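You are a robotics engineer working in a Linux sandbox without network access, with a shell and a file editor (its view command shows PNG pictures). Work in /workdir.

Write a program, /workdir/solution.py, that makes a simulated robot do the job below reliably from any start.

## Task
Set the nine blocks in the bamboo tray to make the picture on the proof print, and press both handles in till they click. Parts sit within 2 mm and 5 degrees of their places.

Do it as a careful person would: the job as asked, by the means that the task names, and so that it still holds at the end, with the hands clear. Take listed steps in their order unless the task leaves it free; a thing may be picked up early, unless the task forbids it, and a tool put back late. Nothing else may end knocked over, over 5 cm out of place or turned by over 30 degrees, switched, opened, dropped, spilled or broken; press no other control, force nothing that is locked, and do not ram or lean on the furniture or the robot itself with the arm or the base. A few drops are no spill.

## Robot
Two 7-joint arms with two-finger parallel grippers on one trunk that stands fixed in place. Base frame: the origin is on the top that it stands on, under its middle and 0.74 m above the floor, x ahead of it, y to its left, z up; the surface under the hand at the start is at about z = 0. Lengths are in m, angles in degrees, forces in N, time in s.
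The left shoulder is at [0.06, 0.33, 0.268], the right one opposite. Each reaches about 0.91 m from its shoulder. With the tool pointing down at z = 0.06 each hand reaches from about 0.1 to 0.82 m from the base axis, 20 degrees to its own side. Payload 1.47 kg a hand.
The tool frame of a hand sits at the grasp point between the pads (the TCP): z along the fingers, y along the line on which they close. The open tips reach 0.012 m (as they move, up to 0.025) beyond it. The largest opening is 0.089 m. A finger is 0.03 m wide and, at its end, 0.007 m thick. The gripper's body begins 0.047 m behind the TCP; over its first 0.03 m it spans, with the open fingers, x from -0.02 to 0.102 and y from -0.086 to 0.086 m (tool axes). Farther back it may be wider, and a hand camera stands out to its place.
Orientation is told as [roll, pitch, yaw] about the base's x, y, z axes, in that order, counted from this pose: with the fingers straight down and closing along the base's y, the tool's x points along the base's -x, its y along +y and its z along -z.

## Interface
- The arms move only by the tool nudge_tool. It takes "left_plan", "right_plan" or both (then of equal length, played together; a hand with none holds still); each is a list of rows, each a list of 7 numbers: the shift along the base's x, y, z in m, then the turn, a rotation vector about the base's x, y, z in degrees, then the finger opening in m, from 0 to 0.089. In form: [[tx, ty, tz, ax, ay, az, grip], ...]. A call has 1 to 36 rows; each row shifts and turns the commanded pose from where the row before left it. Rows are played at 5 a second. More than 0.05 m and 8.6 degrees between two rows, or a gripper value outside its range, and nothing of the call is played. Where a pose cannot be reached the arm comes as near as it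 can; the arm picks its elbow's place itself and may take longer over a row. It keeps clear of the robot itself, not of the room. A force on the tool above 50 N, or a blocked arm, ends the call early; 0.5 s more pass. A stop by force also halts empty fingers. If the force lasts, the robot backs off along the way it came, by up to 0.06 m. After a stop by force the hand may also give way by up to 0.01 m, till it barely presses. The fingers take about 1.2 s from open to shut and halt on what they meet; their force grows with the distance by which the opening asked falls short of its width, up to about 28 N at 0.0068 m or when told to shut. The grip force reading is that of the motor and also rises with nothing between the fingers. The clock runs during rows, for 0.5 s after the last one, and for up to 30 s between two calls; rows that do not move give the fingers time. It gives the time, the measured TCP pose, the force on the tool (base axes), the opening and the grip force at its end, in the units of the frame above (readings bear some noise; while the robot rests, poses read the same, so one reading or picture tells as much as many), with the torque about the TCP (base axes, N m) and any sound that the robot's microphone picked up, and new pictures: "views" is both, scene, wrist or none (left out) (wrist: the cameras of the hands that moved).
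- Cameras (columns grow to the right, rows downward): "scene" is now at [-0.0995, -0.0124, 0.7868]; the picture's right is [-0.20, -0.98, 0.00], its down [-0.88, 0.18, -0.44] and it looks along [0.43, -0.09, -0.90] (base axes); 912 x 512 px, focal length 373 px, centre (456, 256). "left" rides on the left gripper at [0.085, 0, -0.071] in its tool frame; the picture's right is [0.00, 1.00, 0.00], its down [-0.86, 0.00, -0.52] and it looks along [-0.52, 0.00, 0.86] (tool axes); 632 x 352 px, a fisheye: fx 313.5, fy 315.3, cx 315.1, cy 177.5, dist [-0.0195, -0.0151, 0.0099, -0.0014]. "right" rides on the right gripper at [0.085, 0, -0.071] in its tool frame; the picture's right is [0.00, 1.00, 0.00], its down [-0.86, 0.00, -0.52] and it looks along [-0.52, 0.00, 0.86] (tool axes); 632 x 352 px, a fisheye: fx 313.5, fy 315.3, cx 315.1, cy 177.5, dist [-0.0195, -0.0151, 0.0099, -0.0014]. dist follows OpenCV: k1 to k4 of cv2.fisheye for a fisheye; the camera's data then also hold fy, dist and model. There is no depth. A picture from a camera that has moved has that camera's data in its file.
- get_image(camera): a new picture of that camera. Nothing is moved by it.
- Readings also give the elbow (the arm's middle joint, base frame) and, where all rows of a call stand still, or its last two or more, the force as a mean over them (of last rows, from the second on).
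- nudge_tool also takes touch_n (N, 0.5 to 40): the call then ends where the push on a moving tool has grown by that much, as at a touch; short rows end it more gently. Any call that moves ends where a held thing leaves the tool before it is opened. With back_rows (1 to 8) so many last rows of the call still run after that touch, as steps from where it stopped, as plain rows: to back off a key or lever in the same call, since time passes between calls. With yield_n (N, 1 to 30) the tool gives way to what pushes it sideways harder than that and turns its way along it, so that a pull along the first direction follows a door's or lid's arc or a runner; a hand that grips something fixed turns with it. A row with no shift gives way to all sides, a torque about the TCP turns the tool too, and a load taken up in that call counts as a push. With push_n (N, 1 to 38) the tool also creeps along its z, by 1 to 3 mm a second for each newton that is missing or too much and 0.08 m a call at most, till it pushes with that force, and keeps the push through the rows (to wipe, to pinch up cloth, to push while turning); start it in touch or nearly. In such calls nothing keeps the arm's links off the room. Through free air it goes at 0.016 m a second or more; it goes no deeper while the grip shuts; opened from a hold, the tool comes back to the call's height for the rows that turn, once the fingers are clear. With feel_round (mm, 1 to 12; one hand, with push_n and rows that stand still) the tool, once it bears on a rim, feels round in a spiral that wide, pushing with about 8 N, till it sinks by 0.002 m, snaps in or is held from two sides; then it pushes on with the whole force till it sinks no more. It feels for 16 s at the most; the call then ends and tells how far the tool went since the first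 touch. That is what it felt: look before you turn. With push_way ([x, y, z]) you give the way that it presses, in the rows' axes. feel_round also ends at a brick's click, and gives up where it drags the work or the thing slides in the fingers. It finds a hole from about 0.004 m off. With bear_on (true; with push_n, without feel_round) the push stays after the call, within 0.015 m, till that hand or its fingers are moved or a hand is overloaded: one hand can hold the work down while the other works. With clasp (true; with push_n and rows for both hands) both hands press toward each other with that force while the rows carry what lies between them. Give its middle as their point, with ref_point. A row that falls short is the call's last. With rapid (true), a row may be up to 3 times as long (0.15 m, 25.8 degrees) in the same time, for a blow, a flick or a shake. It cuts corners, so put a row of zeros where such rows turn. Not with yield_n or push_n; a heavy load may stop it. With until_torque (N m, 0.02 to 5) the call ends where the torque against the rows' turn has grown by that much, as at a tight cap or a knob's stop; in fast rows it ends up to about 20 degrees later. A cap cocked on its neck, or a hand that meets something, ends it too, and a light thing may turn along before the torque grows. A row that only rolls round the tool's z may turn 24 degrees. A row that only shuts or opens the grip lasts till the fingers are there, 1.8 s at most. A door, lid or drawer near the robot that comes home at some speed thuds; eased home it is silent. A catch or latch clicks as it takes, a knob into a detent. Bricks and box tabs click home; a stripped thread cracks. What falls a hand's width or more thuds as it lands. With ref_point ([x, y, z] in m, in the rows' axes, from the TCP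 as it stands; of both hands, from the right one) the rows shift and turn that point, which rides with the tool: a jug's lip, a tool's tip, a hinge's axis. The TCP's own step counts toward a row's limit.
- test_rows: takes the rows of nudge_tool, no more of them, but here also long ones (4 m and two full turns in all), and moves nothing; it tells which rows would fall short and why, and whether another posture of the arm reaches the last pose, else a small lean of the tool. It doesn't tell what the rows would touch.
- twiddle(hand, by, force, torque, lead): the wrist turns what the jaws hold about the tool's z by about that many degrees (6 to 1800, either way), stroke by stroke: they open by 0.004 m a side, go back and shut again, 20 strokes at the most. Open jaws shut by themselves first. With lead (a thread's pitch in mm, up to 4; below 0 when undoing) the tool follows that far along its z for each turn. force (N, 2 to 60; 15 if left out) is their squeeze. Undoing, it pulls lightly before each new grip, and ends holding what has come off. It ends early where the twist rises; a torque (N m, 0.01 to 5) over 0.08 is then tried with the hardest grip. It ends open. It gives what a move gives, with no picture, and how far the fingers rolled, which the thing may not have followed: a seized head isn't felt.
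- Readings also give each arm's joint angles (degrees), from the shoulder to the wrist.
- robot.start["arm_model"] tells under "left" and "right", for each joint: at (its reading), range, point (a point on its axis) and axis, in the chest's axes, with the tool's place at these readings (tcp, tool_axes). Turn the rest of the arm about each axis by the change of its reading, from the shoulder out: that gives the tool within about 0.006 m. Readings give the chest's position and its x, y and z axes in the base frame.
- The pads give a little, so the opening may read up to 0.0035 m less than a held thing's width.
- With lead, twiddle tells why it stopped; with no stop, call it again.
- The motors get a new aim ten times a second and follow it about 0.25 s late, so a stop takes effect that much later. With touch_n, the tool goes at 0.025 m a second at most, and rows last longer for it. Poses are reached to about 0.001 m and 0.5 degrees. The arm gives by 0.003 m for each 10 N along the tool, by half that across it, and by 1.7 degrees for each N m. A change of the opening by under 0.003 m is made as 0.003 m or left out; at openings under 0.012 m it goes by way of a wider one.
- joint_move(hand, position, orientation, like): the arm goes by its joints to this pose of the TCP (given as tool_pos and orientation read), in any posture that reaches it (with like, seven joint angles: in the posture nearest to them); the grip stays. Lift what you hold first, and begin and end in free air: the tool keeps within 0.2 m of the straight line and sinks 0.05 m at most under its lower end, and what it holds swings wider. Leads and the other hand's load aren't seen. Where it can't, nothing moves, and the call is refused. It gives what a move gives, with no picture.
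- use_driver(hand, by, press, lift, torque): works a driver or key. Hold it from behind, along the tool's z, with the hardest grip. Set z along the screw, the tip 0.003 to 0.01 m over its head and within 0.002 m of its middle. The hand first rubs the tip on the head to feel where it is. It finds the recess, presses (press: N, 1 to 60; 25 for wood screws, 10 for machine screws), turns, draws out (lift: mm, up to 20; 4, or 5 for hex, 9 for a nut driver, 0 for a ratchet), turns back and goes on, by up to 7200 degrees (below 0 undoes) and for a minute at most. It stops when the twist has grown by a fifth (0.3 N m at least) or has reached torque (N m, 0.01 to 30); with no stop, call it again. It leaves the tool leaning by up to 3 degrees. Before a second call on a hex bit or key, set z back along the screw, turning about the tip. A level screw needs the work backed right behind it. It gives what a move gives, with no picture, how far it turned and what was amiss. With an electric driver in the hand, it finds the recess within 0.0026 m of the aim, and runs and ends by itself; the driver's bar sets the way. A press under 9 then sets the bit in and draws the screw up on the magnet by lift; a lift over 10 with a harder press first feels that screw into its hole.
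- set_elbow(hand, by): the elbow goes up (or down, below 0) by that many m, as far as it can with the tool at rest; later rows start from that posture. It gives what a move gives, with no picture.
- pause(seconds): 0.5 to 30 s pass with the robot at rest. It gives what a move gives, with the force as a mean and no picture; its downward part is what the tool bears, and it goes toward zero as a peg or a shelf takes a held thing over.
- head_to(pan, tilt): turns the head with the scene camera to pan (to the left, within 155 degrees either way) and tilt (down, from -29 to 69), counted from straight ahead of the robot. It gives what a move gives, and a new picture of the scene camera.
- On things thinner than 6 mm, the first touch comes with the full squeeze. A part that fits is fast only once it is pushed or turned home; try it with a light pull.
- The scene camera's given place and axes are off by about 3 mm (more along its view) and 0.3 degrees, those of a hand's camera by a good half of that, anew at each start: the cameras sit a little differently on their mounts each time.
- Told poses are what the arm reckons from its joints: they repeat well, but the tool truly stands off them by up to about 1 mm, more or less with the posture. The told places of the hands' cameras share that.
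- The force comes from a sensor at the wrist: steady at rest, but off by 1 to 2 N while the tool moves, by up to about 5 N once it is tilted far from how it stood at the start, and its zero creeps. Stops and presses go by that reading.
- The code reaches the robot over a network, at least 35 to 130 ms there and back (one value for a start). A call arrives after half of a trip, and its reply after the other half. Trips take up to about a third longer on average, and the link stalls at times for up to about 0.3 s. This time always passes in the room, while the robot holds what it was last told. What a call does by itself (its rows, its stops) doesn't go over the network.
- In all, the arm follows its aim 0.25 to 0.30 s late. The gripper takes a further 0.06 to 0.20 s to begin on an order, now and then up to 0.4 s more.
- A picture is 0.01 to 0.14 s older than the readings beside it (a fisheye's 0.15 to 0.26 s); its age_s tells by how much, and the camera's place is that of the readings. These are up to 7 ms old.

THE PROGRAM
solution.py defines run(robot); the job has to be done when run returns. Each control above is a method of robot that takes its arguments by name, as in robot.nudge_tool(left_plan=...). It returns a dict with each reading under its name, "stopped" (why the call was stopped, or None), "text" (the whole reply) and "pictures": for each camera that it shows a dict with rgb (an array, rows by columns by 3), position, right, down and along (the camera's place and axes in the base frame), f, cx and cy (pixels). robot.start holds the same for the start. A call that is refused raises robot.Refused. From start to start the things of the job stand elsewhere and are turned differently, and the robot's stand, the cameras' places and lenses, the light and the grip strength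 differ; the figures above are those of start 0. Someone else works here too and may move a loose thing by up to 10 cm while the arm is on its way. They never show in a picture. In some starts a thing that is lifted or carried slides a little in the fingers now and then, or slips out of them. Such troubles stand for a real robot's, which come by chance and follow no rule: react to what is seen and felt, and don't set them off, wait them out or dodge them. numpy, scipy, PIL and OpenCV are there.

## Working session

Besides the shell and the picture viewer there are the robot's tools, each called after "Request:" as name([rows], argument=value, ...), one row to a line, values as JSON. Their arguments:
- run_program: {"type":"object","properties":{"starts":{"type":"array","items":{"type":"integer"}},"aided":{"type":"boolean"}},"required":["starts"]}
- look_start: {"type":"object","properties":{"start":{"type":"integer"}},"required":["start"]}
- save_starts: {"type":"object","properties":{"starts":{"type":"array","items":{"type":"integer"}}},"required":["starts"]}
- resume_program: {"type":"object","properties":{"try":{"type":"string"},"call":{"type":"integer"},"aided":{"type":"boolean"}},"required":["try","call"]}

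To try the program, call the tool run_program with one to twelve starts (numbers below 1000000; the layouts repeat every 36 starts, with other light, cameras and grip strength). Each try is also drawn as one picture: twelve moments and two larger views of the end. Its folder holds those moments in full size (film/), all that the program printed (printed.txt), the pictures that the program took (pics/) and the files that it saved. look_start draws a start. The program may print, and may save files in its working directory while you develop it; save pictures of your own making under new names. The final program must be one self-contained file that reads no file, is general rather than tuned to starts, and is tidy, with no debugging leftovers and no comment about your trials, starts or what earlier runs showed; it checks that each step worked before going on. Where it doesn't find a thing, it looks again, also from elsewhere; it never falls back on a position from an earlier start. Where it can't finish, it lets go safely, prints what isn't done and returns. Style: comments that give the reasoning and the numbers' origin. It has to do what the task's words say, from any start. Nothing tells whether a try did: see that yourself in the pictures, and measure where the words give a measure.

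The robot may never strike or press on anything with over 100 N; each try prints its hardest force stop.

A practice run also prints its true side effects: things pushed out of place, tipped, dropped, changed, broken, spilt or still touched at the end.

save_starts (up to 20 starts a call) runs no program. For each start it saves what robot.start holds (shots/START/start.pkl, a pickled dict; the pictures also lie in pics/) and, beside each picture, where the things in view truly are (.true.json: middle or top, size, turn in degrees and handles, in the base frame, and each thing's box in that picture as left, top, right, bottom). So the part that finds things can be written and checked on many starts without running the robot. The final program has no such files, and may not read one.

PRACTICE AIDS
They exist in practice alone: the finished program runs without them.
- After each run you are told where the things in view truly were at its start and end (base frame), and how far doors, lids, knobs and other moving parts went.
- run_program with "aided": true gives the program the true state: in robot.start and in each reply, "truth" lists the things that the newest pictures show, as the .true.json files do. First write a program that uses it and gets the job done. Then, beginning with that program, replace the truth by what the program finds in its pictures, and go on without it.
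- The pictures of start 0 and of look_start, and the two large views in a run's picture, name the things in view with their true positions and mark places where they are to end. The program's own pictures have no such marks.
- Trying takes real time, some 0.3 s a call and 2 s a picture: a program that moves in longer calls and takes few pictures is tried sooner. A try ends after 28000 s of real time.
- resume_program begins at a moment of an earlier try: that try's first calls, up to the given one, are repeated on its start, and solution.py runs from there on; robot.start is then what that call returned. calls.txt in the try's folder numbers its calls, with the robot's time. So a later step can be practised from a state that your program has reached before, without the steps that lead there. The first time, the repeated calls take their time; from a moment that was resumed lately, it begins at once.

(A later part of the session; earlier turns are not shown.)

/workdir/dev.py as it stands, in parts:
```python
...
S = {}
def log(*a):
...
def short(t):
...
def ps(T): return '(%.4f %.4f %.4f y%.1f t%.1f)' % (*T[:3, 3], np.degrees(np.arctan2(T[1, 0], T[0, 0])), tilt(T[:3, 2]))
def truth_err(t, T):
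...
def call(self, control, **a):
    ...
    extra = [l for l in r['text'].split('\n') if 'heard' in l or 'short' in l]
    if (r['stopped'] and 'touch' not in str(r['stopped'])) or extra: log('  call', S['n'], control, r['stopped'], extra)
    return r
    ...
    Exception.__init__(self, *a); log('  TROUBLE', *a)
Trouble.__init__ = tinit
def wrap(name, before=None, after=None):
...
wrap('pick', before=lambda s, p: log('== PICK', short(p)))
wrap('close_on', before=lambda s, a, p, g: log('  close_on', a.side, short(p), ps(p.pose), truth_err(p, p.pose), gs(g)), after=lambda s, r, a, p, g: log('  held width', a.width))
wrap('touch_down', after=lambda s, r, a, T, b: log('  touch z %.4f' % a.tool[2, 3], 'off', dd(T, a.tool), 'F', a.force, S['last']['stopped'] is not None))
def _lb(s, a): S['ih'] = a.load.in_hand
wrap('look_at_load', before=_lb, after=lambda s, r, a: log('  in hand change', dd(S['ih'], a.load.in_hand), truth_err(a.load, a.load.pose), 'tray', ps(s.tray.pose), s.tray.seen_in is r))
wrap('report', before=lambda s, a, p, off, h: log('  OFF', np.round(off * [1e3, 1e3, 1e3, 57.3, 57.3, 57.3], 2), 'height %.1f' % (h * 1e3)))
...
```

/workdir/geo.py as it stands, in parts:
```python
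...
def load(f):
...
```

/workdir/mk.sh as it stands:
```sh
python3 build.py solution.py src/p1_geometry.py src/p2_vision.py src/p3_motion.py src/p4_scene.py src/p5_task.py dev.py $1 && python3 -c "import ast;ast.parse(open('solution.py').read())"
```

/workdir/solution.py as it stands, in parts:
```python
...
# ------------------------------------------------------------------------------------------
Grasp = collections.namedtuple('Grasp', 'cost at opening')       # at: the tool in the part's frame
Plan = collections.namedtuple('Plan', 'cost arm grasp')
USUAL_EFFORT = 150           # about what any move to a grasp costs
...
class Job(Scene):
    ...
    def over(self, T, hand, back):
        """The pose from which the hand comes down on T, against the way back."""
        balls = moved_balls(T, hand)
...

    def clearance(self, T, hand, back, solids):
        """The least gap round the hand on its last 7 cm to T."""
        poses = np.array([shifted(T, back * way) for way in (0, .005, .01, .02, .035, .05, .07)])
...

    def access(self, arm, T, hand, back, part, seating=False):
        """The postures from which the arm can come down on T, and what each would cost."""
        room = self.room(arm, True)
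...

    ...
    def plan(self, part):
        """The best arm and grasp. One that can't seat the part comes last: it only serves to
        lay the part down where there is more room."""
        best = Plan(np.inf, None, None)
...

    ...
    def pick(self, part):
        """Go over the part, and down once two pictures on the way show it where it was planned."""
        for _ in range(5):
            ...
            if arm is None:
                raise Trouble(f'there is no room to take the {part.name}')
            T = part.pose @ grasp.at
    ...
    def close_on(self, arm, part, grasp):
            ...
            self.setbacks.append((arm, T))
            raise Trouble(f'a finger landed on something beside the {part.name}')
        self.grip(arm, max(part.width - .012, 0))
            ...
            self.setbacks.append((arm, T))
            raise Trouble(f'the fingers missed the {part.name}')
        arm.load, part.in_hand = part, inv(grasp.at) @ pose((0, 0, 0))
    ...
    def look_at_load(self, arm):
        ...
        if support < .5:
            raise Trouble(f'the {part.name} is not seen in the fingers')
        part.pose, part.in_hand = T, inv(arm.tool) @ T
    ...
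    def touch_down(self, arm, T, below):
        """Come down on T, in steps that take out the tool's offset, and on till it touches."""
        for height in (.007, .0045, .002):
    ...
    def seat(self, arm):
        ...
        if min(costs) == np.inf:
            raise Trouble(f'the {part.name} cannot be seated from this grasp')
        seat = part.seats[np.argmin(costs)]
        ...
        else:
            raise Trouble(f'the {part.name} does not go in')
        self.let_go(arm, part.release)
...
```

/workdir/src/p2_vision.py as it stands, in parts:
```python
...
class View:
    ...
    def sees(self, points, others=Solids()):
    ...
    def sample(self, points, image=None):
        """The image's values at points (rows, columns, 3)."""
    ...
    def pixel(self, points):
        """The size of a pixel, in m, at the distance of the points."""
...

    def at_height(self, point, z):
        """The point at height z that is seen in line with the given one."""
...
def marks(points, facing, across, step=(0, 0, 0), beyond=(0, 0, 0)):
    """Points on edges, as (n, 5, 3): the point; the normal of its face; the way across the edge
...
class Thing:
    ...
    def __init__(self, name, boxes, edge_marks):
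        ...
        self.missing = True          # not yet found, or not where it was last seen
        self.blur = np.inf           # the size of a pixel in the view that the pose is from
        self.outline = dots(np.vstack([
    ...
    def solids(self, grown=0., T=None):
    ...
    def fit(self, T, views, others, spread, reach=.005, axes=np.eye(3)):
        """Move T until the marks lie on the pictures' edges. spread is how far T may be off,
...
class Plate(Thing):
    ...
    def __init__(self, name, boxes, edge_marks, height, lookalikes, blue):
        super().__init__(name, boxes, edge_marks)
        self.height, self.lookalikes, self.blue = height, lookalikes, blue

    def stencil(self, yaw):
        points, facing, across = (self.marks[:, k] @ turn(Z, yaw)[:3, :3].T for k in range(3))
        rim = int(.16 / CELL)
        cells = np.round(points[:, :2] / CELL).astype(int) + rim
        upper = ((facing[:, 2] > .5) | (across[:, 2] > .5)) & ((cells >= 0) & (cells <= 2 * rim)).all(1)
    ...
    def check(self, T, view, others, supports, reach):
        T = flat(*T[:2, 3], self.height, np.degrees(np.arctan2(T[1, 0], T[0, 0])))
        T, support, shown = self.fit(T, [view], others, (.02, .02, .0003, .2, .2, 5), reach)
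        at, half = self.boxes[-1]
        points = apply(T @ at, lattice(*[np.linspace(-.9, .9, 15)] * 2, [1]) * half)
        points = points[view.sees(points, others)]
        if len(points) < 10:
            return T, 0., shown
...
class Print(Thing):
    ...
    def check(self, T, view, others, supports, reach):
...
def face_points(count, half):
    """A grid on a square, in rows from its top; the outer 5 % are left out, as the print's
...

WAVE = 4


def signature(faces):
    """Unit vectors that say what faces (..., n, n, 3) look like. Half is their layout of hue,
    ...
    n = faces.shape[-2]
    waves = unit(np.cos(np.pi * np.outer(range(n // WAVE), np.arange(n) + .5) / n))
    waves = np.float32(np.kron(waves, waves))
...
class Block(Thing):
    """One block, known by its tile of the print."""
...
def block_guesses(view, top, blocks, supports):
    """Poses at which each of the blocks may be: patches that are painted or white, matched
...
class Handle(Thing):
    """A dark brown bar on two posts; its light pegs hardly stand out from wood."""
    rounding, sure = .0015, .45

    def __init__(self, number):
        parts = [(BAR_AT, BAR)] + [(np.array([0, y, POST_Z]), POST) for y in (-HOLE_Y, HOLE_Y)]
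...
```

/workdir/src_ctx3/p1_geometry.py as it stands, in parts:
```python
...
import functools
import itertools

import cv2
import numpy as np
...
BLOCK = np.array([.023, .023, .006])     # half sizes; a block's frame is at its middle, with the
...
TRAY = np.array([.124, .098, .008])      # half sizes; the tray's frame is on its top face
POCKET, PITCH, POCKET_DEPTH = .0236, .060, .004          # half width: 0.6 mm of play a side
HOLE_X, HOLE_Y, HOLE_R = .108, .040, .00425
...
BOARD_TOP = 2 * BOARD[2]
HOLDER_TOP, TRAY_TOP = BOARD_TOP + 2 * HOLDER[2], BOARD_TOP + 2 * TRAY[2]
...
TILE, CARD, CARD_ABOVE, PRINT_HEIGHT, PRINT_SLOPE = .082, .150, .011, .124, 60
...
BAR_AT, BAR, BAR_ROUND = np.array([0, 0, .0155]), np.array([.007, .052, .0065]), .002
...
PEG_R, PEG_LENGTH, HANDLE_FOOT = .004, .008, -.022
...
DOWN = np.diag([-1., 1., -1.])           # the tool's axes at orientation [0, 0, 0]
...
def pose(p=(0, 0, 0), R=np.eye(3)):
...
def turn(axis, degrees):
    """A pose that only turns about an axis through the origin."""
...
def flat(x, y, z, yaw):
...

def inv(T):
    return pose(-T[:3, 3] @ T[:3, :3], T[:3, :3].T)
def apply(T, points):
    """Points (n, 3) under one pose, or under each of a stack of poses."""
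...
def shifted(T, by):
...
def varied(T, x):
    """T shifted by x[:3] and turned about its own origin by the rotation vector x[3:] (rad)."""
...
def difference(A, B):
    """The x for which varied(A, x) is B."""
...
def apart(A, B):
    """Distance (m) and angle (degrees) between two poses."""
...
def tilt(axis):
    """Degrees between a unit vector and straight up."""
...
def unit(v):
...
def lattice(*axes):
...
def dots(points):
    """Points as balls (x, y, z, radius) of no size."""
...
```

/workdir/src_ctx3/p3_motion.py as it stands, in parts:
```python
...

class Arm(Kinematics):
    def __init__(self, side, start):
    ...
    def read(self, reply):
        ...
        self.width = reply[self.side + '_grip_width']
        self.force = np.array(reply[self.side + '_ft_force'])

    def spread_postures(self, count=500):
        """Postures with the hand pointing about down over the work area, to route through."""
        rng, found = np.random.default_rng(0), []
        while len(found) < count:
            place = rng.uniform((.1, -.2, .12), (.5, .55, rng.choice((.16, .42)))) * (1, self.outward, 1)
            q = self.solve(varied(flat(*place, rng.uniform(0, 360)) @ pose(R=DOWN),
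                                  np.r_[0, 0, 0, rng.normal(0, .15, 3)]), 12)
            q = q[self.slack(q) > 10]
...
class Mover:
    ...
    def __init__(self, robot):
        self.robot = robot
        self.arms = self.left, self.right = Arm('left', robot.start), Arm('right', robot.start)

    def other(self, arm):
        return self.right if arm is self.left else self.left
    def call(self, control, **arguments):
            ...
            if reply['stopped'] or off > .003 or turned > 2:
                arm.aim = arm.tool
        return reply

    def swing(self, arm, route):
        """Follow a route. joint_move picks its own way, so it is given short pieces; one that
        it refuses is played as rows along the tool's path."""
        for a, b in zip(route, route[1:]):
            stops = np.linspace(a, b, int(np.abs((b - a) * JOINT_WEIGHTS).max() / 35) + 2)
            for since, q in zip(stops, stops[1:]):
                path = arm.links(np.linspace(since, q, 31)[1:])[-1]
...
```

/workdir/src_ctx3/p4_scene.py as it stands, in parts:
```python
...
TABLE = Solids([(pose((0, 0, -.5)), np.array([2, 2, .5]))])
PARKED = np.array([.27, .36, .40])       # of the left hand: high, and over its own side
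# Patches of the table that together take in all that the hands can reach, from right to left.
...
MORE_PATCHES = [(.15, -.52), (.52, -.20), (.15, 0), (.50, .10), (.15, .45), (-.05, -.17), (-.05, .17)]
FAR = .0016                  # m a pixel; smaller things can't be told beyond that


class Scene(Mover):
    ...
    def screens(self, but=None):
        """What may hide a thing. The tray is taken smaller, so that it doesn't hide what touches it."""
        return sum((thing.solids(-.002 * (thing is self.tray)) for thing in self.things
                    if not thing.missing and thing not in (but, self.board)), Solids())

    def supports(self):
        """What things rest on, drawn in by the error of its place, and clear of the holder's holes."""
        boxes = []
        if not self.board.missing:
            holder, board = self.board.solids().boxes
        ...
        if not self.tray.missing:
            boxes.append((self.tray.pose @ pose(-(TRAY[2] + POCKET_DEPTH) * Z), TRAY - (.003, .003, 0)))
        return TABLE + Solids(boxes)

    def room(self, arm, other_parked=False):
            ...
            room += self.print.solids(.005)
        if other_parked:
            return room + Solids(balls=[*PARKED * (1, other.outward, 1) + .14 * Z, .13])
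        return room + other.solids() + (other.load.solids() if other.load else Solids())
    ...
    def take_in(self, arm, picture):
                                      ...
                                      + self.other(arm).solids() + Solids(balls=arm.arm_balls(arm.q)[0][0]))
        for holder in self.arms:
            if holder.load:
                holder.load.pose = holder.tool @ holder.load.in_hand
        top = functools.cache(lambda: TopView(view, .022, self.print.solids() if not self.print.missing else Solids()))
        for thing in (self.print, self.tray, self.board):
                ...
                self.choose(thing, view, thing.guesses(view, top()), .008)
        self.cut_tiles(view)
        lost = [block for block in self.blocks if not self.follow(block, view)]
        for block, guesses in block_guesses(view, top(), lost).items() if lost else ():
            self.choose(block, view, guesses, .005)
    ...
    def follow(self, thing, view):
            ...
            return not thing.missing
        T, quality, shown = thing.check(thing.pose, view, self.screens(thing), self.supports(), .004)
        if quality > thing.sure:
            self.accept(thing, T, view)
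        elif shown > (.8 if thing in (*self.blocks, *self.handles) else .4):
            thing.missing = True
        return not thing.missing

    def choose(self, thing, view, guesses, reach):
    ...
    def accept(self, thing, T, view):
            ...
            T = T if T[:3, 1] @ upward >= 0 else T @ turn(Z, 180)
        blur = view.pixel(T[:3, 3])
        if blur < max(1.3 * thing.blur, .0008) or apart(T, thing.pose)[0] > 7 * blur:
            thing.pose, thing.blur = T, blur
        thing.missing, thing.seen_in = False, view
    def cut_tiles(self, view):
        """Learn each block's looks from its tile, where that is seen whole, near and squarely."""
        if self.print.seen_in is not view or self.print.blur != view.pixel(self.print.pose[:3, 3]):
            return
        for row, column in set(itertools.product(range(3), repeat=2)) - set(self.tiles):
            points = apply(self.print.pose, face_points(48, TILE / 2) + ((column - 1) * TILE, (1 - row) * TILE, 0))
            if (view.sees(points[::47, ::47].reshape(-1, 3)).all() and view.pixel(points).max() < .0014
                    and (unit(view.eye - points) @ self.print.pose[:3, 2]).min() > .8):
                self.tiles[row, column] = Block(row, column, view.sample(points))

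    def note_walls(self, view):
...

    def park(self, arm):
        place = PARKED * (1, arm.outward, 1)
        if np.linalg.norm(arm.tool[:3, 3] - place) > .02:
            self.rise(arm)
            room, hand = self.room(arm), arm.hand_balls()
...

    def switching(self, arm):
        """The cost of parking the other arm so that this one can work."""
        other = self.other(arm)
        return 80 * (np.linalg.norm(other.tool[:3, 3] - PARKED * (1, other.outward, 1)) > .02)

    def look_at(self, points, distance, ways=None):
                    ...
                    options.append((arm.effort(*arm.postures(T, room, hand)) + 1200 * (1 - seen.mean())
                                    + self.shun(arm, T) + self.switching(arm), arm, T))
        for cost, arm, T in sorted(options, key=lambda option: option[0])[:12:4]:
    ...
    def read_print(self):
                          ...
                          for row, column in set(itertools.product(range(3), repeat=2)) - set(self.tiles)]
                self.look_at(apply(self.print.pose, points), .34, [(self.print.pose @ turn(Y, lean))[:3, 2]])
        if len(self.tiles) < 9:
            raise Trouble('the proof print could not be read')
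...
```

```bash
cd /workdir && python3 - <<'E'
def edit(p):
    global s,path
    path=p; s=open(p).read()
def rep(a,b):
    global s
    assert s.count(a)==1,(s.count(a),a)
    s=s.replace(a,b); open(path,'w').write(s)
edit('src/p1_geometry.py')
rep('''def inv(T):''','''def levelled(T, z):
    return flat(*T[:2, 3], z, np.degrees(np.arctan2(T[1, 0], T[0, 0])))


def inv(T):''')
edit('src/p2_vision.py')
rep('''WAVE = 4


''','')
rep("range(n // WAVE)","range(n // 4)")
rep('''    def at_height(self, point, z):''','''    def blur(self, point):
        """The length of a pixel on a level face at that point."""
        return self.pixel(point) / max(unit(self.eye - point)[2], .1)

    def at_height(self, point, z):''')
rep("# the size of a pixel in the view that the pose is from","# that of the view which the pose is from")
rep('''        self.height, self.lookalikes, self.blue = height, lookalikes, blue
''','''        self.height, self.lookalikes, self.blue = height, lookalikes, blue
        self.cargo = []              # the boxes of what sits in it, in its own frame

    def showing(self, T, eye):
        return super().showing(T, eye) & ~Solids(self.cargo).hide(apply(inv(T), eye), self.marks[:, 0])
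''')
rep('''        T = flat(*T[:2, 3], self.height, np.degrees(np.arctan2(T[1, 0], T[0, 0])))
        T, support, shown = self.fit(T, [view],''','''        T, support, shown = self.fit(levelled(T, self.height), [view],''')
rep("points = points[view.sees(points, others)]\n        if len(points) < 10:","points = points[view.sees(points, others + Solids(moved_boxes(T, self.cargo)))]\n        if len(points) < 10:")
rep('''    rounding, sure = .0015, .45
''','''    rounding, sure = .0015, .45
    width, depth, release = 2 * BAR[0], PEG_LENGTH, .028
''')
edit('src/p3_motion.py')
rep('''class Arm(Kinematics):''','''class Slip(Exception):
    """The load has left the fingers, so whatever was being done with it is over."""


class Arm(Kinematics):''')
rep('''        self.force = np.array(reply[self.side + '_ft_force'])
''','''        self.force = np.array(reply[self.side + '_ft_force'])
        if self.load:
            self.load.pose = self.tool @ self.load.in_hand

    def unload(self):
        part, self.load = self.load, None
        part.in_hand, part.blur = None, np.inf
        return part
''')
rep('''Arm('right', robot.start)
''','''Arm('right', robot.start)
        self.clicks = 0
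''')
rep('''                arm.aim = arm.tool
        return reply
''','''                arm.aim = arm.tool
        self.clicks += len(re.findall('heard:.*(snap|click)', reply['text']))
        for arm in self.arms:
            if arm.load and (arm.width < arm.load.width - .005 or 'held thing left' in str(reply['stopped'])):
                part = arm.unload()
                part.missing = True
                raise Slip(f'the {part.name} slipped out of the fingers')
        return reply
''')
edit('src/p1_geometry.py')
rep("import itertools\n","import itertools\nimport re\n")
edit('src/p4_scene.py')
rep('''        """What may hide a thing. The tray is taken smaller, so that it doesn't hide what touches it."""
        return sum((thing.solids(-.002 * (thing is self.tray)) for thing in self.things
                    if not thing.missing and thing not in (but, self.board)), Solids())

    def supports(self):
        """What things rest on, drawn in by the error of its place, and clear of the holder's holes."""
''','''        """What may hide a thing. The tray is taken smaller, so that it doesn't hide what touches
        it; what hides the tray from within is its own cargo."""
        return sum((thing.solids(-.004 * (thing is self.tray)) for thing in self.things if not thing.missing
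                    and thing not in (but, self.board) and (thing.seat is None or but is not self.tray)), Solids())

    def supports(self, but=None):
        """What things rest on, drawn in by the error of its place, and clear of the pegs' holes."""
''')
rep('''            boxes.append((self.tray.pose @ pose(-(TRAY[2] + POCKET_DEPTH) * Z), TRAY - (.003, .003, 0)))
''','''            boxes += moved_boxes(self.tray.pose, TRAY_SUPPORTS)
            boxes += [(block.pose, BLOCK - (.003, .003, 0)) for block in self.blocks
                      if block.seat is not None and block is not but]
''')
rep('''PARKED = ''','''# The pockets' floor, the ribs between the pockets, and the rims.
TRAY_SUPPORTS = [(pose((x, y, top - .005)), np.array([dx, dy, .005])) for x, y, top, dx, dy in (
    (0, 0, -POCKET_DEPTH, .09, .09), *(box for s in (-1, 1) for box in (
        (s * PITCH / 2, 0, 0, .0045, .09), (0, s * PITCH / 2, 0, .09, .0045), (0, s * .091, 0, .12, .0055),
        (s * .0925, 0, 0, .007, .09), (s * HOLE_X, 0, 0, .013, .028))))]
PARKED = ''')
rep('''        if other_parked:
''','''        if other_parked and not self.parked(other):
''')
rep('''        for holder in self.arms:
            if holder.load:
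                holder.load.pose = holder.tool @ holder.load.in_hand
''','')
rep("block_guesses(view, top(), lost).items()","block_guesses(view, top(), lost, self.supports()).items()")
rep('''        self.cut_tiles(view)
''','')
rep('''        T, quality, shown = thing.check(thing.pose, view, self.screens(thing), self.supports(), .004)
        if quality > thing.sure:
            self.accept(thing, T, view)
        elif shown > (.8 if thing in (*self.blocks, *self.handles) else .4):
            thing.missing = True
''','''        T, quality, shown = thing.check(thing.pose, view, self.screens(thing), self.supports(), .004)
        if quality > thing.sure:
            self.accept(thing, T, view)
        elif shown > .4 if thing is self.tray else (
                shown > .8 and view.blur(T[:3, 3]) < SHARP and thing not in (self.print, self.board)):
            thing.missing = True
''')
rep('''FAR = .0016                  # m a pixel; smaller things can't be told beyond that
''','''FAR = .0016                  # m a pixel: the parts can't be told beyond that,
SHARP = .0012                # and one that doesn't show within this is not there
''')
rep('''        blur = view.pixel(T[:3, 3])
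        if blur < max(1.3 * thing.blur, .0008) or apart(T, thing.pose)[0] > 7 * blur:
''','''        if thing is self.board:
            T = levelled(T, HOLDER_TOP)
        blur = view.pixel(T[:3, 3]) if thing in (self.print, self.tray, self.board) else view.blur(T[:3, 3])
        if blur < max(1.3 * thing.blur, .0009) or apart(T, thing.pose)[0] > 7 * blur:
''')
rep('''        if self.print.seen_in is not view or self.print.blur != view.pixel(self.print.pose[:3, 3]):
            return
        for row, column in set(itertools.product(range(3), repeat=2)) - set(self.tiles):
            points = apply(self.print.pose, face_points(48, TILE / 2) + ((column - 1) * TILE, (1 - row) * TILE, 0))
            if (view.sees(points[::47, ::47].reshape(-1, 3)).all() and view.pixel(points).max() < .0014
                    and (unit(view.eye - points) @ self.print.pose[:3, 2]).min() > .8):
                self.tiles[row, column] = Block(row, column, view.sample(points))
''','''        T, quality, _ = self.print.check(self.print.pose, view, Solids(), None, .004)
        for row, column in set(itertools.product(range(3), repeat=2)) - set(self.tiles):
            points = apply(T, face_points(48, TILE / 2) + ((column - 1) * TILE, (1 - row) * TILE, 0))
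            if quality > self.print.sure and view.sees(points.reshape(-1, 3)).all():
                self.tiles[row, column] = Block(row, column, view.sample(points))
''')
rep('where that is seen whole, near and squarely.','where that is seen whole.')
rep('''                self.look_at(apply(self.print.pose, points), .34, [(self.print.pose @ turn(Y, lean))[:3, 2]])
''','''                view = self.look_at(apply(self.print.pose, points), .34, [(self.print.pose @ turn(Y, lean))[:3, 2]])
                if view:
                    self.cut_tiles(view)
''')
rep('''    def park(self, arm):
        place = PARKED * (1, arm.outward, 1)
        if np.linalg.norm(arm.tool[:3, 3] - place) > .02:
''','''    def parked(self, arm):
        return np.linalg.norm(arm.tool[:3, 3] - PARKED * (1, arm.outward, 1)) < .02

    def park(self, arm):
        place = PARKED * (1, arm.outward, 1)
        if not self.parked(arm):
''')
rep('''    def switching(self, arm):
        """The cost of parking the other arm so that this one can work."""
        other = self.other(arm)
        return 80 * (np.linalg.norm(other.tool[:3, 3] - PARKED * (1, other.outward, 1)) > .02)
''','''    def using(self, arm, point):
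        """The cost of working there with this arm: the other one has to be parked, and a reach
        far across to its side is cramped."""
        return 80 * (not self.parked(self.other(arm))) + 800 * max(-arm.outward * point[1] - .05, 0)
''')
rep("self.switching(arm), arm, T))","self.using(arm, middle), arm, T))")
E
cat > src/p5_task.py <<'E'
# ------------------------------------------------------------------------------------------
# The job
# ------------------------------------------------------------------------------------------
Grasp = collections.namedtuple('Grasp', 'cost at opening')       # at: the tool in the part's frame
Plan = collections.namedtuple('Plan', 'cost arm grasp')
USUAL_EFFORT = 150           # about what any move to a grasp costs
PASSING, DETOUR = 200, 1000  # the costs of a handover, and of laying a part down in between
TRIES = 8                    # for each part
LEANS = (0, 12, -12, 24, -24)
# For a handover the two hands, each 30 mm wide, share the bar with 4 mm between them. The one
# that takes a lying handle has a finger between the posts, which are 66 mm apart.
GIVING, TAKING = .015, .019


def pinch(frame, along, depth, lean, width):
    """The tool for a grasp from the frame's +z side, closing along its y. The tips go past the
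    origin by depth, along counts toward the hand's camera, and a leaning tip is raised by as
    much as its corner dips."""
    return (frame @ pose((-along, 0, .0105 * np.sin(np.radians(abs(lean))) - depth))
            @ turn(Y, lean) @ pose(tip_reach(width) * Z, DOWN))


def bar_pinch(roll, yaw, along, lean=0):
    """Across a handle's bar: from its top (roll 0) round the whole bar, or from a side, where the
    tips stay 2.7 mm over what it lies on."""
    return pinch(pose(BAR_AT) @ turn(Y, roll) @ turn(Z, yaw), along, .0043 if roll else .0075, lean, Handle.width)


# Upright, wide open and at the usual place where there is room. On a block the tips are 5 mm
# over its foot, so that they stay 1 mm over the tray when it is seated.
GRASPS = {
    Block: [Grasp(8 * abs(lean) + 5000 * abs(along) + 40 * (opening < .058),
                  pinch(turn(Z, yaw), along, .001, lean, Block.width), opening)
            for yaw, lean, along, opening in itertools.product(
                range(0, 360, 90), LEANS, (0, .008, -.008), (.060, .053))],
    Handle: [Grasp(8 * abs(lean) + 5000 * abs(along - TAKING) + 40 * (opening < .025),
                   bar_pinch(roll, yaw, along, lean), opening)
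             for roll, along, leans in ((0, TAKING, LEANS), (0, 0, LEANS), (90, GIVING, [0]), (-90, GIVING, [0]),
                                        (90, 0, LEANS), (-90, 0, LEANS))
             for yaw, lean, opening in itertools.product((90, -90), leans, (.030, .021))]}


def taking_grasp(part, in_hand):
    """Where the other hand can take a handle that is held from the side, or None."""
    held = inv(in_hand)
    if isinstance(part, Handle) and abs(held[0, 2]) > .98 and abs(held[1, 3]) > GIVING / 2:
        return bar_pinch(0, 90 * np.sign(held[1, 3]), GIVING + TAKING - abs(held[1, 3]))
    return None


class Job(Scene):
    # -- planning -------------------------------------------------------------------------
    def over(self, T, hand, back):
        """The pose from which the hand comes down on T, against the way back."""
        balls = moved_balls(T, hand)
        return shifted(T, back * max(CRUISE - (balls[:, 2] - balls[:, 3]).min(), 0) / back[2])

    def clearance(self, T, hand, back, solids):
        """The least gap round the hand on its last 7 cm to T."""
        poses = np.array([shifted(T, back * way) for way in (0, .005, .01, .02, .035, .05, .07)])
        return solids.gap(moved_balls(poses, hand)).min()

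    def access(self, arm, T, hand, back, *touched):
        """The postures from which the arm can come down on T, and what each would cost."""
        if tilt(-T[:3, 2]) < 55:
            room = self.room(arm, True)
            near = self.clearance(T, hand, back, TABLE + self.parts(*touched))
            wide = self.clearance(T, hand, back, Solids(room.boxes[1:], np.vstack([room.balls, arm.column_balls()])))
            if near > FINGER_GAP and wide > .006:
                above = self.over(T, hand, back)
                q, cost = arm.approach([above, T], room, hand)
                return q, (cost + 1e5 * max(.004 - near, 0) + 1e4 * max(.025 - wide, 0)
                           + self.shun(arm, T) + self.shun(arm, above))
        return np.zeros((0, 7)), np.zeros(0)

    def grasp_access(self, arm, part, grasp):
        T = part.pose @ grasp.at
        return self.access(arm, T, arm.hand_balls(grasp.opening), -T[:3, 2], part)

    def seating_costs(self, arm, part, in_hand):
        """For each of the part's seats: the cost of setting it there."""
        hand = np.vstack([arm.hand_balls(part.release), moved_balls(in_hand, part.outline)])
        return [self.access(arm, self.tray.pose @ seat @ inv(in_hand), hand, Z, part, self.tray, self.board)[1].min(
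            initial=np.inf) for seat in part.seats]

    def onward_cost(self, arm, part, in_hand):
        taken = taking_grasp(part, in_hand)
        if taken is None:
            return min(*self.seating_costs(arm, part, in_hand), DETOUR)
        return min(PASSING + min(self.seating_costs(self.other(arm), part, inv(taken))), DETOUR)

    def plan(self, part):
        """The best arm and grasp. One that can't seat the part comes last: it only serves to
        lay the part down where there is more room."""
        best = Plan(np.inf, None, None)
        for grasp in sorted(GRASPS[type(part)], key=lambda grasp: grasp.cost):
            for arm in self.arms:
                cost = grasp.cost + self.using(arm, part.pose[:3, 3])
                if cost + USUAL_EFFORT < best.cost:
                    cost += max(arm.effort(*self.grasp_access(arm, part, grasp)), USUAL_EFFORT)
                    if cost < best.cost:
                        cost += self.onward_cost(arm, part, inv(grasp.at))
                        best = Plan(cost, arm, grasp) if cost < best.cost else best
        return best

    # -- taking a part --------------------------------------------------------------------
    def reach_for(self, part):
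        """Go over the part, and down once two pictures on the way show it where it was planned."""
        for _ in range(5):
            self.find(part)
            _, arm, grasp = self.plan(part)
            if arm is None:
                raise Trouble(f'there is no room to take the {part.name}')
            T = part.pose @ grasp.at
            try:
                self.park(self.other(arm))
                self.go(arm, self.over(T, arm.hand_balls(grasp.opening), -T[:3, 2]), T)
            except Trouble:
                continue
            self.grip(arm, grasp.opening)
            if self.sees_at(arm, part, grasp):
                self.line(arm, part.pose @ grasp.at @ pose(-.03 * Z), .012)
                if self.sees_at(arm, part, grasp):
                    return arm, grasp
            self.rise(arm)
        raise Trouble(f'the hands could not get at the {part.name}')

    def sees_at(self, arm, part, grasp):
        planned = part.pose @ grasp.at
        if self.snap(arm) is not part.seen_in:
            self.setbacks.append((arm, planned))
            part.missing = True
            return False
        off, turned = apart(part.pose @ grasp.at, planned)
        return off < .02 and turned < 15 and len(self.grasp_access(arm, part, grasp)[0]) > 0

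    def close_on(self, arm, part, grasp):
        T = part.pose @ grasp.at
        self.line(arm, T @ pose(-.022 * Z))
        self.steer(arm, T, .003, touch_n=4)
        if apart(arm.tool, T)[0] > .003:
            self.setbacks.append((arm, T))
            raise Trouble(f'a finger landed on something beside the {part.name}')
        self.grip(arm, max(part.width - .012, 0))
        if abs(arm.width - part.width) > .003:
            self.grip(arm, grasp.opening)
            self.setbacks.append((arm, T))
            raise Trouble(f'the fingers missed the {part.name}')

    def pick(self, part):
        arm, grasp = self.reach_for(part)
        self.close_on(arm, part, grasp)
        arm.load, part.in_hand = part, inv(grasp.at)
        self.line(arm, arm.aim @ pose(-.015 * Z), .005)
        self.rise(arm)
        return arm

    def let_go(self, arm):
        self.grip(arm, arm.unload().release)

    def look_at_load(self, arm, viewer=None):
        """See how the load sits in the fingers: it can have slid or swung between the pads."""
        part, view = arm.load, self.snap(viewer or arm)
        T, support, _ = part.fit(part.pose, [view], self.screens(part), (.005, .002, .002, .3, 5, .5), .005, arm.tool[:3, :3])
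        if support < .5:
            raise Trouble(f'the {part.name} is not seen in the fingers')
        part.pose, part.in_hand = T, inv(arm.tool) @ T
        return view

    def hand_over(self, giver):
        """A lying handle is taken from its side, and with that grasp it can't be stood up. So the
        other hand takes it by the top. Each hand leans by 45 degrees, toward its own side."""
        taker, part = self.other(giver), giver.load
        taken, options = taking_grasp(part, part.in_hand), []
        roll = 45 * np.sign(inv(part.in_hand)[0, 2])
        for x, y, yaw in lattice((.26, .32, .38), (-.1, 0, .1), (-25, 0, 25)):
            H = flat(x, y, .115, yaw - 90 * np.sign(roll) * giver.outward) @ turn(Y, roll)
            cost = 0
            for arm, T in ((giver, H @ inv(part.in_hand)), (taker, H @ taken)):
                room, hand, poses = self.room(arm, True), arm.hand_balls(), [T @ pose(-.07 * Z), T]
                cost += arm.effort(*arm.approach(poses, room, hand)) + self.shun(arm, T) + 1e4 * max(
                    .04 - self.clearance(T, hand, -T[:3, 2], room), 0)
            options.append((cost, H))
        T = min(options, key=lambda option: option[0])[1] @ inv(part.in_hand)
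        self.go(giver, T, T @ pose(-.07 * Z))
        self.go(taker, part.pose @ taken @ pose(-.07 * Z), part.pose @ taken)
        self.grip(taker, .030)
        self.look_at_load(giver, taker)
        taken = taking_grasp(part, part.in_hand)
        if taken is None:
            raise Trouble(f'the {part.name} has shifted in the fingers')
        self.close_on(taker, part, Grasp(0, taken, .030))
        giver.unload()
        taker.load, part.in_hand = part, inv(taken)
        self.grip(giver, .030)
        self.line(giver, giver.aim @ pose(-.07 * Z), .01)
        self.park(giver)
        return taker

    # -- setting it down ------------------------------------------------------------------
    def touch_down(self, arm, T, below):
        """Come down on T, in steps that take out the tool's offset, and on till it touches."""
        for height in (.007, .0045, .002):
            self.steer(arm, shifted(T, height * Z), .004, touch_n=6)
        self.steer(arm, shifted(T, -below * Z), .001, touch_n=3)

    def set_aside(self, arm):
        """Lay the load on a free part of the board, the way up that it is nearest to."""
        part, options = arm.load, []
        upright = np.round(DOWN @ part.in_hand[:3, :3])
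        outline = apply(pose(R=upright), part.outline[:, :3])
        # Wider by 25 mm all round, to leave room for the fingers when it is taken up again.
        spread = dots(outline + .025 * np.sign(outline) * (1, 1, 0))
        for x, y, yaw in lattice(np.arange(-.57, -.05, .06), (-.05, 0, .05), range(0, 360, 60)):
            place = self.board.pose @ flat(x, y, BOARD_TOP - HOLDER_TOP - outline[:, 2].min() + .005, yaw)
            T = place @ pose(R=upright) @ inv(part.in_hand)
            hand = np.vstack([arm.hand_balls(part.release), moved_balls(inv(T) @ place, spread)])
            options.append((arm.effort(*self.access(arm, T, hand, Z, part)) + 1000 * abs(place[1, 3]), T))
        cost, T = min(options, key=lambda option: option[0])
        if cost == np.inf:
            raise Trouble(f'there is no room to lay the {part.name} down')
        self.park(self.other(arm))
        self.go(arm, self.over(T, arm.hand_balls(), Z), T)
        self.line(arm, shifted(T, .01 * Z), .01, touch_n=4)
        self.line(arm, shifted(T, -.012 * Z), .002, touch_n=3)
        self.let_go(arm)

    def seat(self, arm):
        part = arm.load
        costs = self.seating_costs(arm, part, part.in_hand)
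        if min(costs) == np.inf:
            raise Trouble(f'the {part.name} cannot be seated from this grasp')
        seat = part.seats[np.argmin(costs)]
        T = self.tray.pose @ seat @ inv(part.in_hand)
        self.go(arm, self.over(T, arm.hand_balls(), Z), T)
        if self.look_at_load(arm) is not self.tray.seen_in:
            raise Trouble('the tray is not where it was')
        # It is first set on the rim, on purpose. There its height over the tray is known, and so
        # one picture of both tells how far it is off, whatever the camera's own errors are.
        on_rim = pose(part.depth * Z) @ seat
        T = self.tray.pose @ on_rim @ inv(part.in_hand) @ pose(.0025 * Y)
        self.line(arm, shifted(T, .012 * Z), .01, touch_n=6)
        self.touch_down(arm, T, .004)
        rim = arm.tool[2, 3]
        for _ in range(4):
            view = self.look_at_load(arm)
            height = apply(inv(self.tray.pose) @ part.pose, part.outline[:, :3])[:, 2].min() - (arm.tool[2, 3] - rim)
            part.pose = pose(view.at_height(part.pose[:3, 3], part.pose[2, 3] - height), part.pose[:3, :3])
            part.in_hand = inv(arm.tool) @ part.pose
            off = difference(part.pose, self.tray.pose @ on_rim)
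            self.report(arm, part, off, height)
            T = varied(part.pose, np.r_[off[:2], rim - arm.tool[2, 3], 0, 0, off[5]]) @ inv(part.in_hand)
            self.line(arm, shifted(arm.aim, (rim + .004 - arm.tool[2, 3]) * Z))
            self.touch_down(arm, T, part.depth + .003)
            if arm.tool[2, 3] < rim - .6 * part.depth:
                break
        sunk = arm.tool[2, 3] < rim - .6 * part.depth
        self.let_go(arm)
        self.line(arm, shifted(arm.aim, .03 * Z), .006)
        if not sunk:
            raise Trouble(f'the {part.name} does not go in')
        return seat

    def report(self, *a):
        pass

    def press_home(self, arm, part):
        """Press on the bar's middle with the shut fingers, harder each time, till it clicks."""
        self.grip(arm, 0)
        top = part.pose @ pose(BAR_AT + BAR[2] * Z)
        T = min((pinch(top @ turn(Z, yaw), 0, 0, 0, 0) for yaw in (90, -90)), key=lambda T: apart(T, arm.tool)[1])
        self.line(arm, shifted(T, .008 * Z))
        clicks = self.clicks
        for force in (22, 31, 40):
            self.line(arm, shifted(T, -.022 * Z), .001, touch_n=force)
            if self.clicks > clicks:
                break
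        self.line(arm, shifted(T, .01 * Z), .004)
        if self.clicks == clicks:
            raise Trouble(f'the {part.name} does not click')

    def place(self, part):
        arm = self.pick(part)
        if taking_grasp(part, part.in_hand) is not None:
            arm = self.hand_over(arm)
        seat = self.seat(arm)
        if isinstance(part, Handle):
            self.press_home(arm, part)
        else:
            self.snap(arm)
            if not self.sits(part, seat):
                raise Trouble(f'the {part.name} is not seen in its pocket')
        self.note_seat(part, seat)
        self.rise(arm)

    def sits(self, part, seat):
        off = difference(self.tray.pose @ seat, part.pose)
        return not part.missing and np.linalg.norm(off[:2]) < .0018 and np.degrees(np.linalg.norm(off[3:])) < 3.5

    def note_seat(self, part, seat):
        part.seat = seat
        self.tray.cargo = [box for thing in self.things if thing.seat is not None
                           for box in thing.solids(.0015, thing.seat).boxes]

    def free_hands(self):
        for arm in sorted(self.arms, key=lambda arm: arm.load is not None):
            try:
                if arm.load:
                    self.set_aside(arm)
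            except Slip:
                pass
            self.rise(arm)

    def set_all(self, parts):
        failures = collections.Counter()
        while todo := [part for part in parts if part.seat is None and failures[part] < TRIES]:
            part = todo[0]
            try:
                # What is missing may lie in the way of the rest, so it is looked for first.
                for thing in (self.tray, *todo):
                    part = thing if thing in todo else part
                    self.find(thing)
                # From right to left, so that the arms change over once; awkward parts wait for more room.
                todo.sort(key=lambda part: (failures[part], part.pose[1, 3]))
                part = next((part for part in todo if self.plan(part).cost < 550), None) or min(
                    todo, key=lambda part: self.plan(part).cost + DETOUR * failures[part])
                self.place(part)
            except (Trouble, Slip):
                failures[part] += 1
                self.free_hands()
E
python3 - <<'E'
s=open('/workdir/dev.py').read()
s=s.replace("'touch' not in str(r['stopped'])","'as much as was asked' not in str(r['stopped'])")
s=s.replace("Trouble.__init__ = tinit","Trouble.__init__ = tinit; Slip.__init__ = tinit")
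s+='''wrap('hand_over', before=lambda s, a: log('  HANDOVER from', a.side), after=lambda s, r, a: log('  handed; width', r.width, 'F', r.force))
wrap('set_aside', before=lambda s, a: log('  SET ASIDE', short(a.load)))
wrap('press_home', before=lambda s, a, p: log('  PRESS', ps(p.pose), truth_err(p, p.pose)))
'''
s=s.replace("def _lb(s, a):","def _lb(s, a, *v):").replace("after=lambda s, r, a: log('  in hand change'","after=lambda s, r, a, *v: log('  in hand change'")
s=s.replace("after=lambda s, r, a, p, g: log('  held width', a.width))","after=lambda s, r, a, p, g: abs(a.width - p.width) > .0008 and log('  held width', a.width))")
open('/workdir/dev.py','w').write(s)
E
cat > exp8.py <<'E'
def run(robot):
    s=Job(robot)
    s.read_print(); s.survey()
    s.set_all(s.handles)
    print('time',S['t'],'views',S['k'],'not seated',[short(t) for t in s.handles if t.seat is None])
E
sh mk.sh exp8.py
```

```text
(no output)
```

Request:
run_program(starts=[31], aided=true)

```text
start 31: the program ran to its end; ended at 804 s after 526 calls; force stops 0; side effects: none; picture: runs/013_start31/film.png
truly, at the start (base frame, m): bamboo tray middle [0.265, -0.15, 0.019], turned -90.0 degrees; blue picture block middle [0.383, -0.35, 0.017], turned -5.0 degrees; white picture block middle [0.279, 0.165, 0.017], turned -95.0 degrees; yellow picture block middle [0.334, 0.24, 0.006], turned -113.0 degrees; green picture block middle [-0.001, -0.206, 0.006], turned -76.0 degrees; red picture block middle [0.163, 0.127, 0.017], turned 71.0 degrees; orange picture block middle [0.159, 0.046, 0.017], turned 167.0 degrees; teal picture block middle [0.224, -0.519, 0.012], turned 91.0 degrees; purple picture block middle [0.413, -0.056, 0.011], turned 73.0 degrees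; pink picture block middle [0.446, 0.118, 0.006], turned -164.0 degrees; tray handle middle [0.26, -0.412, 0.035], turned -90.0 degrees; tray handle middle [0.292, -0.548, 0.013], turned -90.0 degrees; proof print middle [0.557, -0.094, 0.133], turned -87.0 degrees; picture work board middle [0.26, -0.15, 0.011], turned -90.0 degrees
truly, at the end (base frame, m): bamboo tray middle [0.265, -0.15, 0.019], turned -90.0 degrees; blue picture block middle [0.383, -0.35, 0.017], turned -5.0 degrees; white picture block middle [0.279, 0.165, 0.017], turned -95.0 degrees; yellow picture block middle [0.334, 0.24, 0.006], turned -113.0 degrees; green picture block middle [-0.001, -0.206, 0.006], turned -76.0 degrees; red picture block middle [0.163, 0.127, 0.017], turned 71.0 degrees; orange picture block middle [0.159, 0.046, 0.017], turned 167.0 degrees; teal picture block middle [0.224, -0.52, 0.012], turned 90.0 degrees; purple picture block middle [0.415, -0.056, 0.006], turned 74.0 degrees; pink picture block middle [0.446, 0.118, 0.006], turned -164.0 degrees; tray handle middle [0.265, -0.258, 0.041], turned 90.0 degrees; tray handle middle [0.265, -0.042, 0.041], turned -90.0 degrees; picture work board middle [0.26, -0.15, 0.011], turned -90.0 degrees; proof print middle [0.557, -0.094, 0.133], turned -87.0 degrees
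time 804.0 views 75 not seated []
```

```bash
cd /workdir && sed -n '/PICK/,$p' runs/013_start31/log.txt | cut -c1-200 | head -90
```

```text
  71.6 == PICK handle 2
  81.9 view 11 call 40 right eye [ 0.329 -0.663  0.172] 0.3s
  85.1 view 12 call 43 right eye [ 0.328 -0.656  0.123] 0.2s
  85.1   close_on right handle 2 (0.2910 -0.5472 0.0124 y100.9 t90.0) err -1.0 0.8 -0.6 yaw 10.9 tilt 89 cost 20 yaw 135 lean 90 at [-0.021 -0.015  0.016] open 0.030
  93.0   HANDOVER from right
 105.6 view 13 call 55 left eye [0.275 0.025 0.237] 0.2s
 105.6   in hand change [ 0.9  1.4 -0.3  0.1 -0.5  0.1] err -0.1 -0.5 -2.2 yaw 0.4 tilt 45 tray (0.2640 -0.1490 0.0268 y-89.9 t0.2) True
 105.6   close_on left handle 2 (0.3809 -0.1015 0.1138 y90.4 t45.1) err -0.1 -0.5 -2.2 yaw 0.4 tilt 45 cost 0 yaw 0 lean 0 at [-0.     0.02   0.033] open 0.030
 116.5   handed; width 0.0141 F [ 0.5  0.2 -0.1]
 116.5   TROUBLE joint_move was refused: it found no way there; nothing moved
 116.5   REFUSED 62 joint_move joint_move was refused: it found no way there; nothing moved {'position': array([ 0.431, -0.112,  0.172]), 'orientation': array([-20.366,  32.121,  94.057]), 'like': arr
 123.8   TROUBLE the left arm came out in another posture
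 132.7 view 14 call 68 left eye [ 0.369 -0.041  0.212] 0.2s
 132.7   in hand change [-1.7  0.7  0.3 -0.  -0.8  0. ] err -1.9 -0.8 -2.4 yaw 0.3 tilt 0 tray (0.2645 -0.1507 0.0266 y-89.9 t0.0) True
 140.5   touch z 0.0797 off [ 1.   0.2 -2.7 -0.2 -0.1 -0.1] F [0.2 0.1 0.3] True
 141.6 view 15 call 75 left eye [ 0.369 -0.044  0.153] 0.1s
 141.6   TROUBLE the handle 2 is not seen in the fingers
 141.6   SET ASIDE handle 2
 156.5 == PICK handle 1
 166.9 view 16 call 88 right eye [ 0.363 -0.414  0.181] 0.2s
 169.4 view 17 call 91 right eye [ 0.362 -0.412  0.168] 0.2s
 169.4   close_on right handle 1 (0.2578 -0.4124 0.0330 y90.3 t0.1) err -2.2 -0.4 -2.0 yaw 0.3 tilt 0 cost 0 yaw 180 lean 0 at [-0.    -0.019  0.033] open 0.030
 183.8 view 18 call 100 right eye [ 0.159 -0.043  0.211] 0.3s
 183.8   in hand change [4.5 0.1 1.6 0.  2.2 0. ] err -1.9 0.7 -0.7 yaw 0.3 tilt 3 tray (0.2654 -0.1495 0.0266 y-89.8 t0.2) True
 191.0   touch z 0.0830 off [ 0.1  0.1 -0.2  0.3 -0.  -0.2] F [0.1 0.4 0.4] True
 192.1 view 19 call 107 right eye [ 0.161 -0.04   0.151] 0.3s
 192.1   in hand change [-2.5 -0.1 -0.4 -0.  -3.3 -0. ] err 0.7 0.0 -0.7 yaw 0.0 tilt 1 tray (0.2657 -0.1497 0.0265 y-89.8 t0.2) True
 192.1   OFF [-0.07 -2.78 -2.53 -0.25  3.32  0.2 ] height -2.1
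 197.4   touch z 0.0830 off [ 0.4 -0.1  0.  -0.   0.1 -0.2] F [0.  0.  0.3] True
 198.6 view 20 call 114 right eye [ 0.161 -0.043  0.151] 0.3s
 198.6   in hand change [ 0.9 -0.1  1.2  0.  -1.2 -0. ] err -2.2 -0.0 0.1 yaw 0.0 tilt 1 tray (0.2657 -0.1497 0.0264 y-89.8 t0.2) True
 198.6   OFF [ 2.51  0.26 -3.33 -0.23  4.41  0.18] height -2.0
 204.2   touch z 0.0829 off [-0.7  0.3 -0.1 -0.   0.  -0.1] F [0.  0.2 0.8] True
 205.3 view 21 call 121 right eye [ 0.163 -0.043  0.151] 0.3s
 205.3   TROUBLE the handle 1 is not seen in the fingers
 205.3   SET ASIDE handle 1
 217.9 == PICK handle 2
 222.2 view 22 call 131 right eye [0.219 0.016 0.181] 0.3s
 224.8 view 23 call 134 right eye [0.219 0.017 0.167] 0.4s
 224.8   close_on right handle 2 (0.3098 0.0698 0.0330 y-59.8 t0.1) err -0.2 -0.2 -0.0 yaw 0.2 tilt 0 cost 0 yaw 180 lean 0 at [-0.    -0.019  0.033] open 0.030
 235.9 view 24 call 142 right eye [ 0.161 -0.043  0.212] 0.3s
 235.9   in hand change [ 0.7 -0.4 -0.2 -0.   1.9 -0. ] err -0.8 -0.1 -0.0 yaw 0.2 tilt 1 tray (0.2653 -0.1497 0.0266 y-89.8 t0.2) True
 243.2   touch z 0.0825 off [ 0.   0.2  1.2 -0.   0.3  0. ] F [0.1 0.1 0.2] True
 244.3 view 25 call 149 right eye [ 0.158 -0.039  0.151] 0.3s
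 244.3   TROUBLE the handle 2 is not seen in the fingers
 244.3   SET ASIDE handle 2
 257.6 == PICK handle 1
 262.2 view 26 call 159 right eye [0.219 0.076 0.181] 0.3s
 264.8 view 27 call 162 right eye [0.22  0.08  0.167] 0.3s
 264.8   close_on right handle 1 (0.3105 0.1321 0.0326 y-60.1 t0.2) err -0.5 0.1 -0.4 yaw -0.1 tilt 0 cost 0 yaw 180 lean 0 at [-0.    -0.019  0.033] open 0.030
 276.2 view 28 call 170 right eye [ 0.161 -0.043  0.211] 0.4s
 276.2   in hand change [ 0.8 -0.6 -0.2  0.   1.7 -0. ] err -0.4 -0.4 0.1 yaw 0.3 tilt 1 tray (0.2653 -0.1497 0.0265 y-89.8 t0.2) True
 283.3   touch z 0.0828 off [-0.3 -0.   1.5  0.   0.1  0.1] F [ 0.1 -0.2  0.2] True
 284.4 view 29 call 177 right eye [ 0.158 -0.04   0.152] 0.4s
 284.4   TROUBLE the handle 1 is not seen in the fingers
 284.4   SET ASIDE handle 1
 298.1 == PICK handle 2
 302.5 view 30 call 187 right eye [0.218 0.018 0.181] 0.4s
 305.2 view 31 call 190 right eye [0.219 0.016 0.167] 0.4s
 305.2   close_on right handle 2 (0.3087 0.0710 0.0327 y-59.6 t0.1) err -0.3 -0.0 -0.3 yaw 0.4 tilt 0 cost 0 yaw 180 lean 0 at [-0.    -0.019  0.033] open 0.030
 316.6 view 32 call 198 right eye [ 0.161 -0.043  0.212] 0.3s
 316.6   in hand change [ 0.4 -0.3 -0.4 -0.   1.2 -0. ] err -0.4 0.0 -0.3 yaw 0.3 tilt 1 tray (0.2655 -0.1497 0.0265 y-89.8 t0.2) True
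 324.0   touch z 0.0821 off [-0.1  0.2  0.8 -0.3 -0.  -0.1] F [ 0.1 -0.6  1.1] True
 325.1 view 33 call 205 right eye [ 0.159 -0.039  0.152] 0.4s
 325.1   TROUBLE the handle 2 is not seen in the fingers
 325.1   SET ASIDE handle 2
 338.7 == PICK handle 1
 343.3 view 34 call 215 right eye [0.218 0.077 0.181] 0.3s
 345.9 view 35 call 218 right eye [0.218 0.078 0.167] 0.4s
 345.9   close_on right handle 1 (0.3084 0.1306 0.0329 y-60.2 t0.1) err -0.6 -0.4 -0.1 yaw -0.2 tilt 0 cost 0 yaw 180 lean 0 at [-0.    -0.019  0.033] open 0.030
 357.5 view 36 call 226 right eye [ 0.161 -0.043  0.212] 0.4s
 357.5   in hand change [-0.4  0.1  0.1  0.   0.4  0. ] err -0.5 0.5 -0.2 yaw 0.3 tilt 1 tray (0.2657 -0.1496 0.0265 y-89.8 t0.2) True
 365.0   touch z 0.0824 off [ 0.   0.5  0.3 -0.  -0.  -0.2] F [0.  0.2 0.8] True
 366.1 view 37 call 233 right eye [ 0.16  -0.04   0.153] 0.4s
 366.1   in hand change [-2.2  0.1  0.1  0.  -0.1  0. ] err 1.7 0.4 0.2 yaw -0.0 tilt 1 tray (0.2657 -0.1497 0.0265 y-89.8 t0.2) True
 366.1   OFF [-2.73 -3.24 -0.05  0.05  0.06  0.25] height 0.3
 371.8   touch z 0.0822 off [-0.4  0.2 -0.2 -0.   0.1  0.3] F [-0.1 -0.5  0.7] True
 372.9 view 38 call 240 right eye [ 0.157 -0.043  0.153] 0.3s
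 372.9   TROUBLE the handle 1 is not seen in the fingers
 372.9   SET ASIDE handle 1
 386.1 == PICK handle 2
 390.4 view 39 call 250 right eye [0.219 0.018 0.181] 0.3s
 393.1 view 40 call 253 right eye [0.219 0.016 0.167] 0.4s
 393.1   close_on right handle 2 (0.3091 0.0703 0.0329 y-59.8 t0.1) err 0.1 0.3 -0.1 yaw 0.2 tilt 0 cost 0 yaw 180 lean 0 at [-0.    -0.019  0.033] open 0.030
 404.3 view 41 call 261 right eye [ 0.161 -0.042  0.212] 0.4s MOVED 7 handle 1(0.3034 0.1266 0.0332 y-59.9 t0.1)err -1.6 -1.4 0.2 yaw 0.1 tilt 0
 404.3   TROUBLE the handle 2 is not seen in the fingers
 404.3   SET ASIDE handle 2
 415.9 == PICK handle 1
 420.3 view 42 call 270 right eye [0.215 0.073 0.182] 0.3s
 422.9 view 43 call 273 right eye [0.216 0.075 0.168] 0.3s
```

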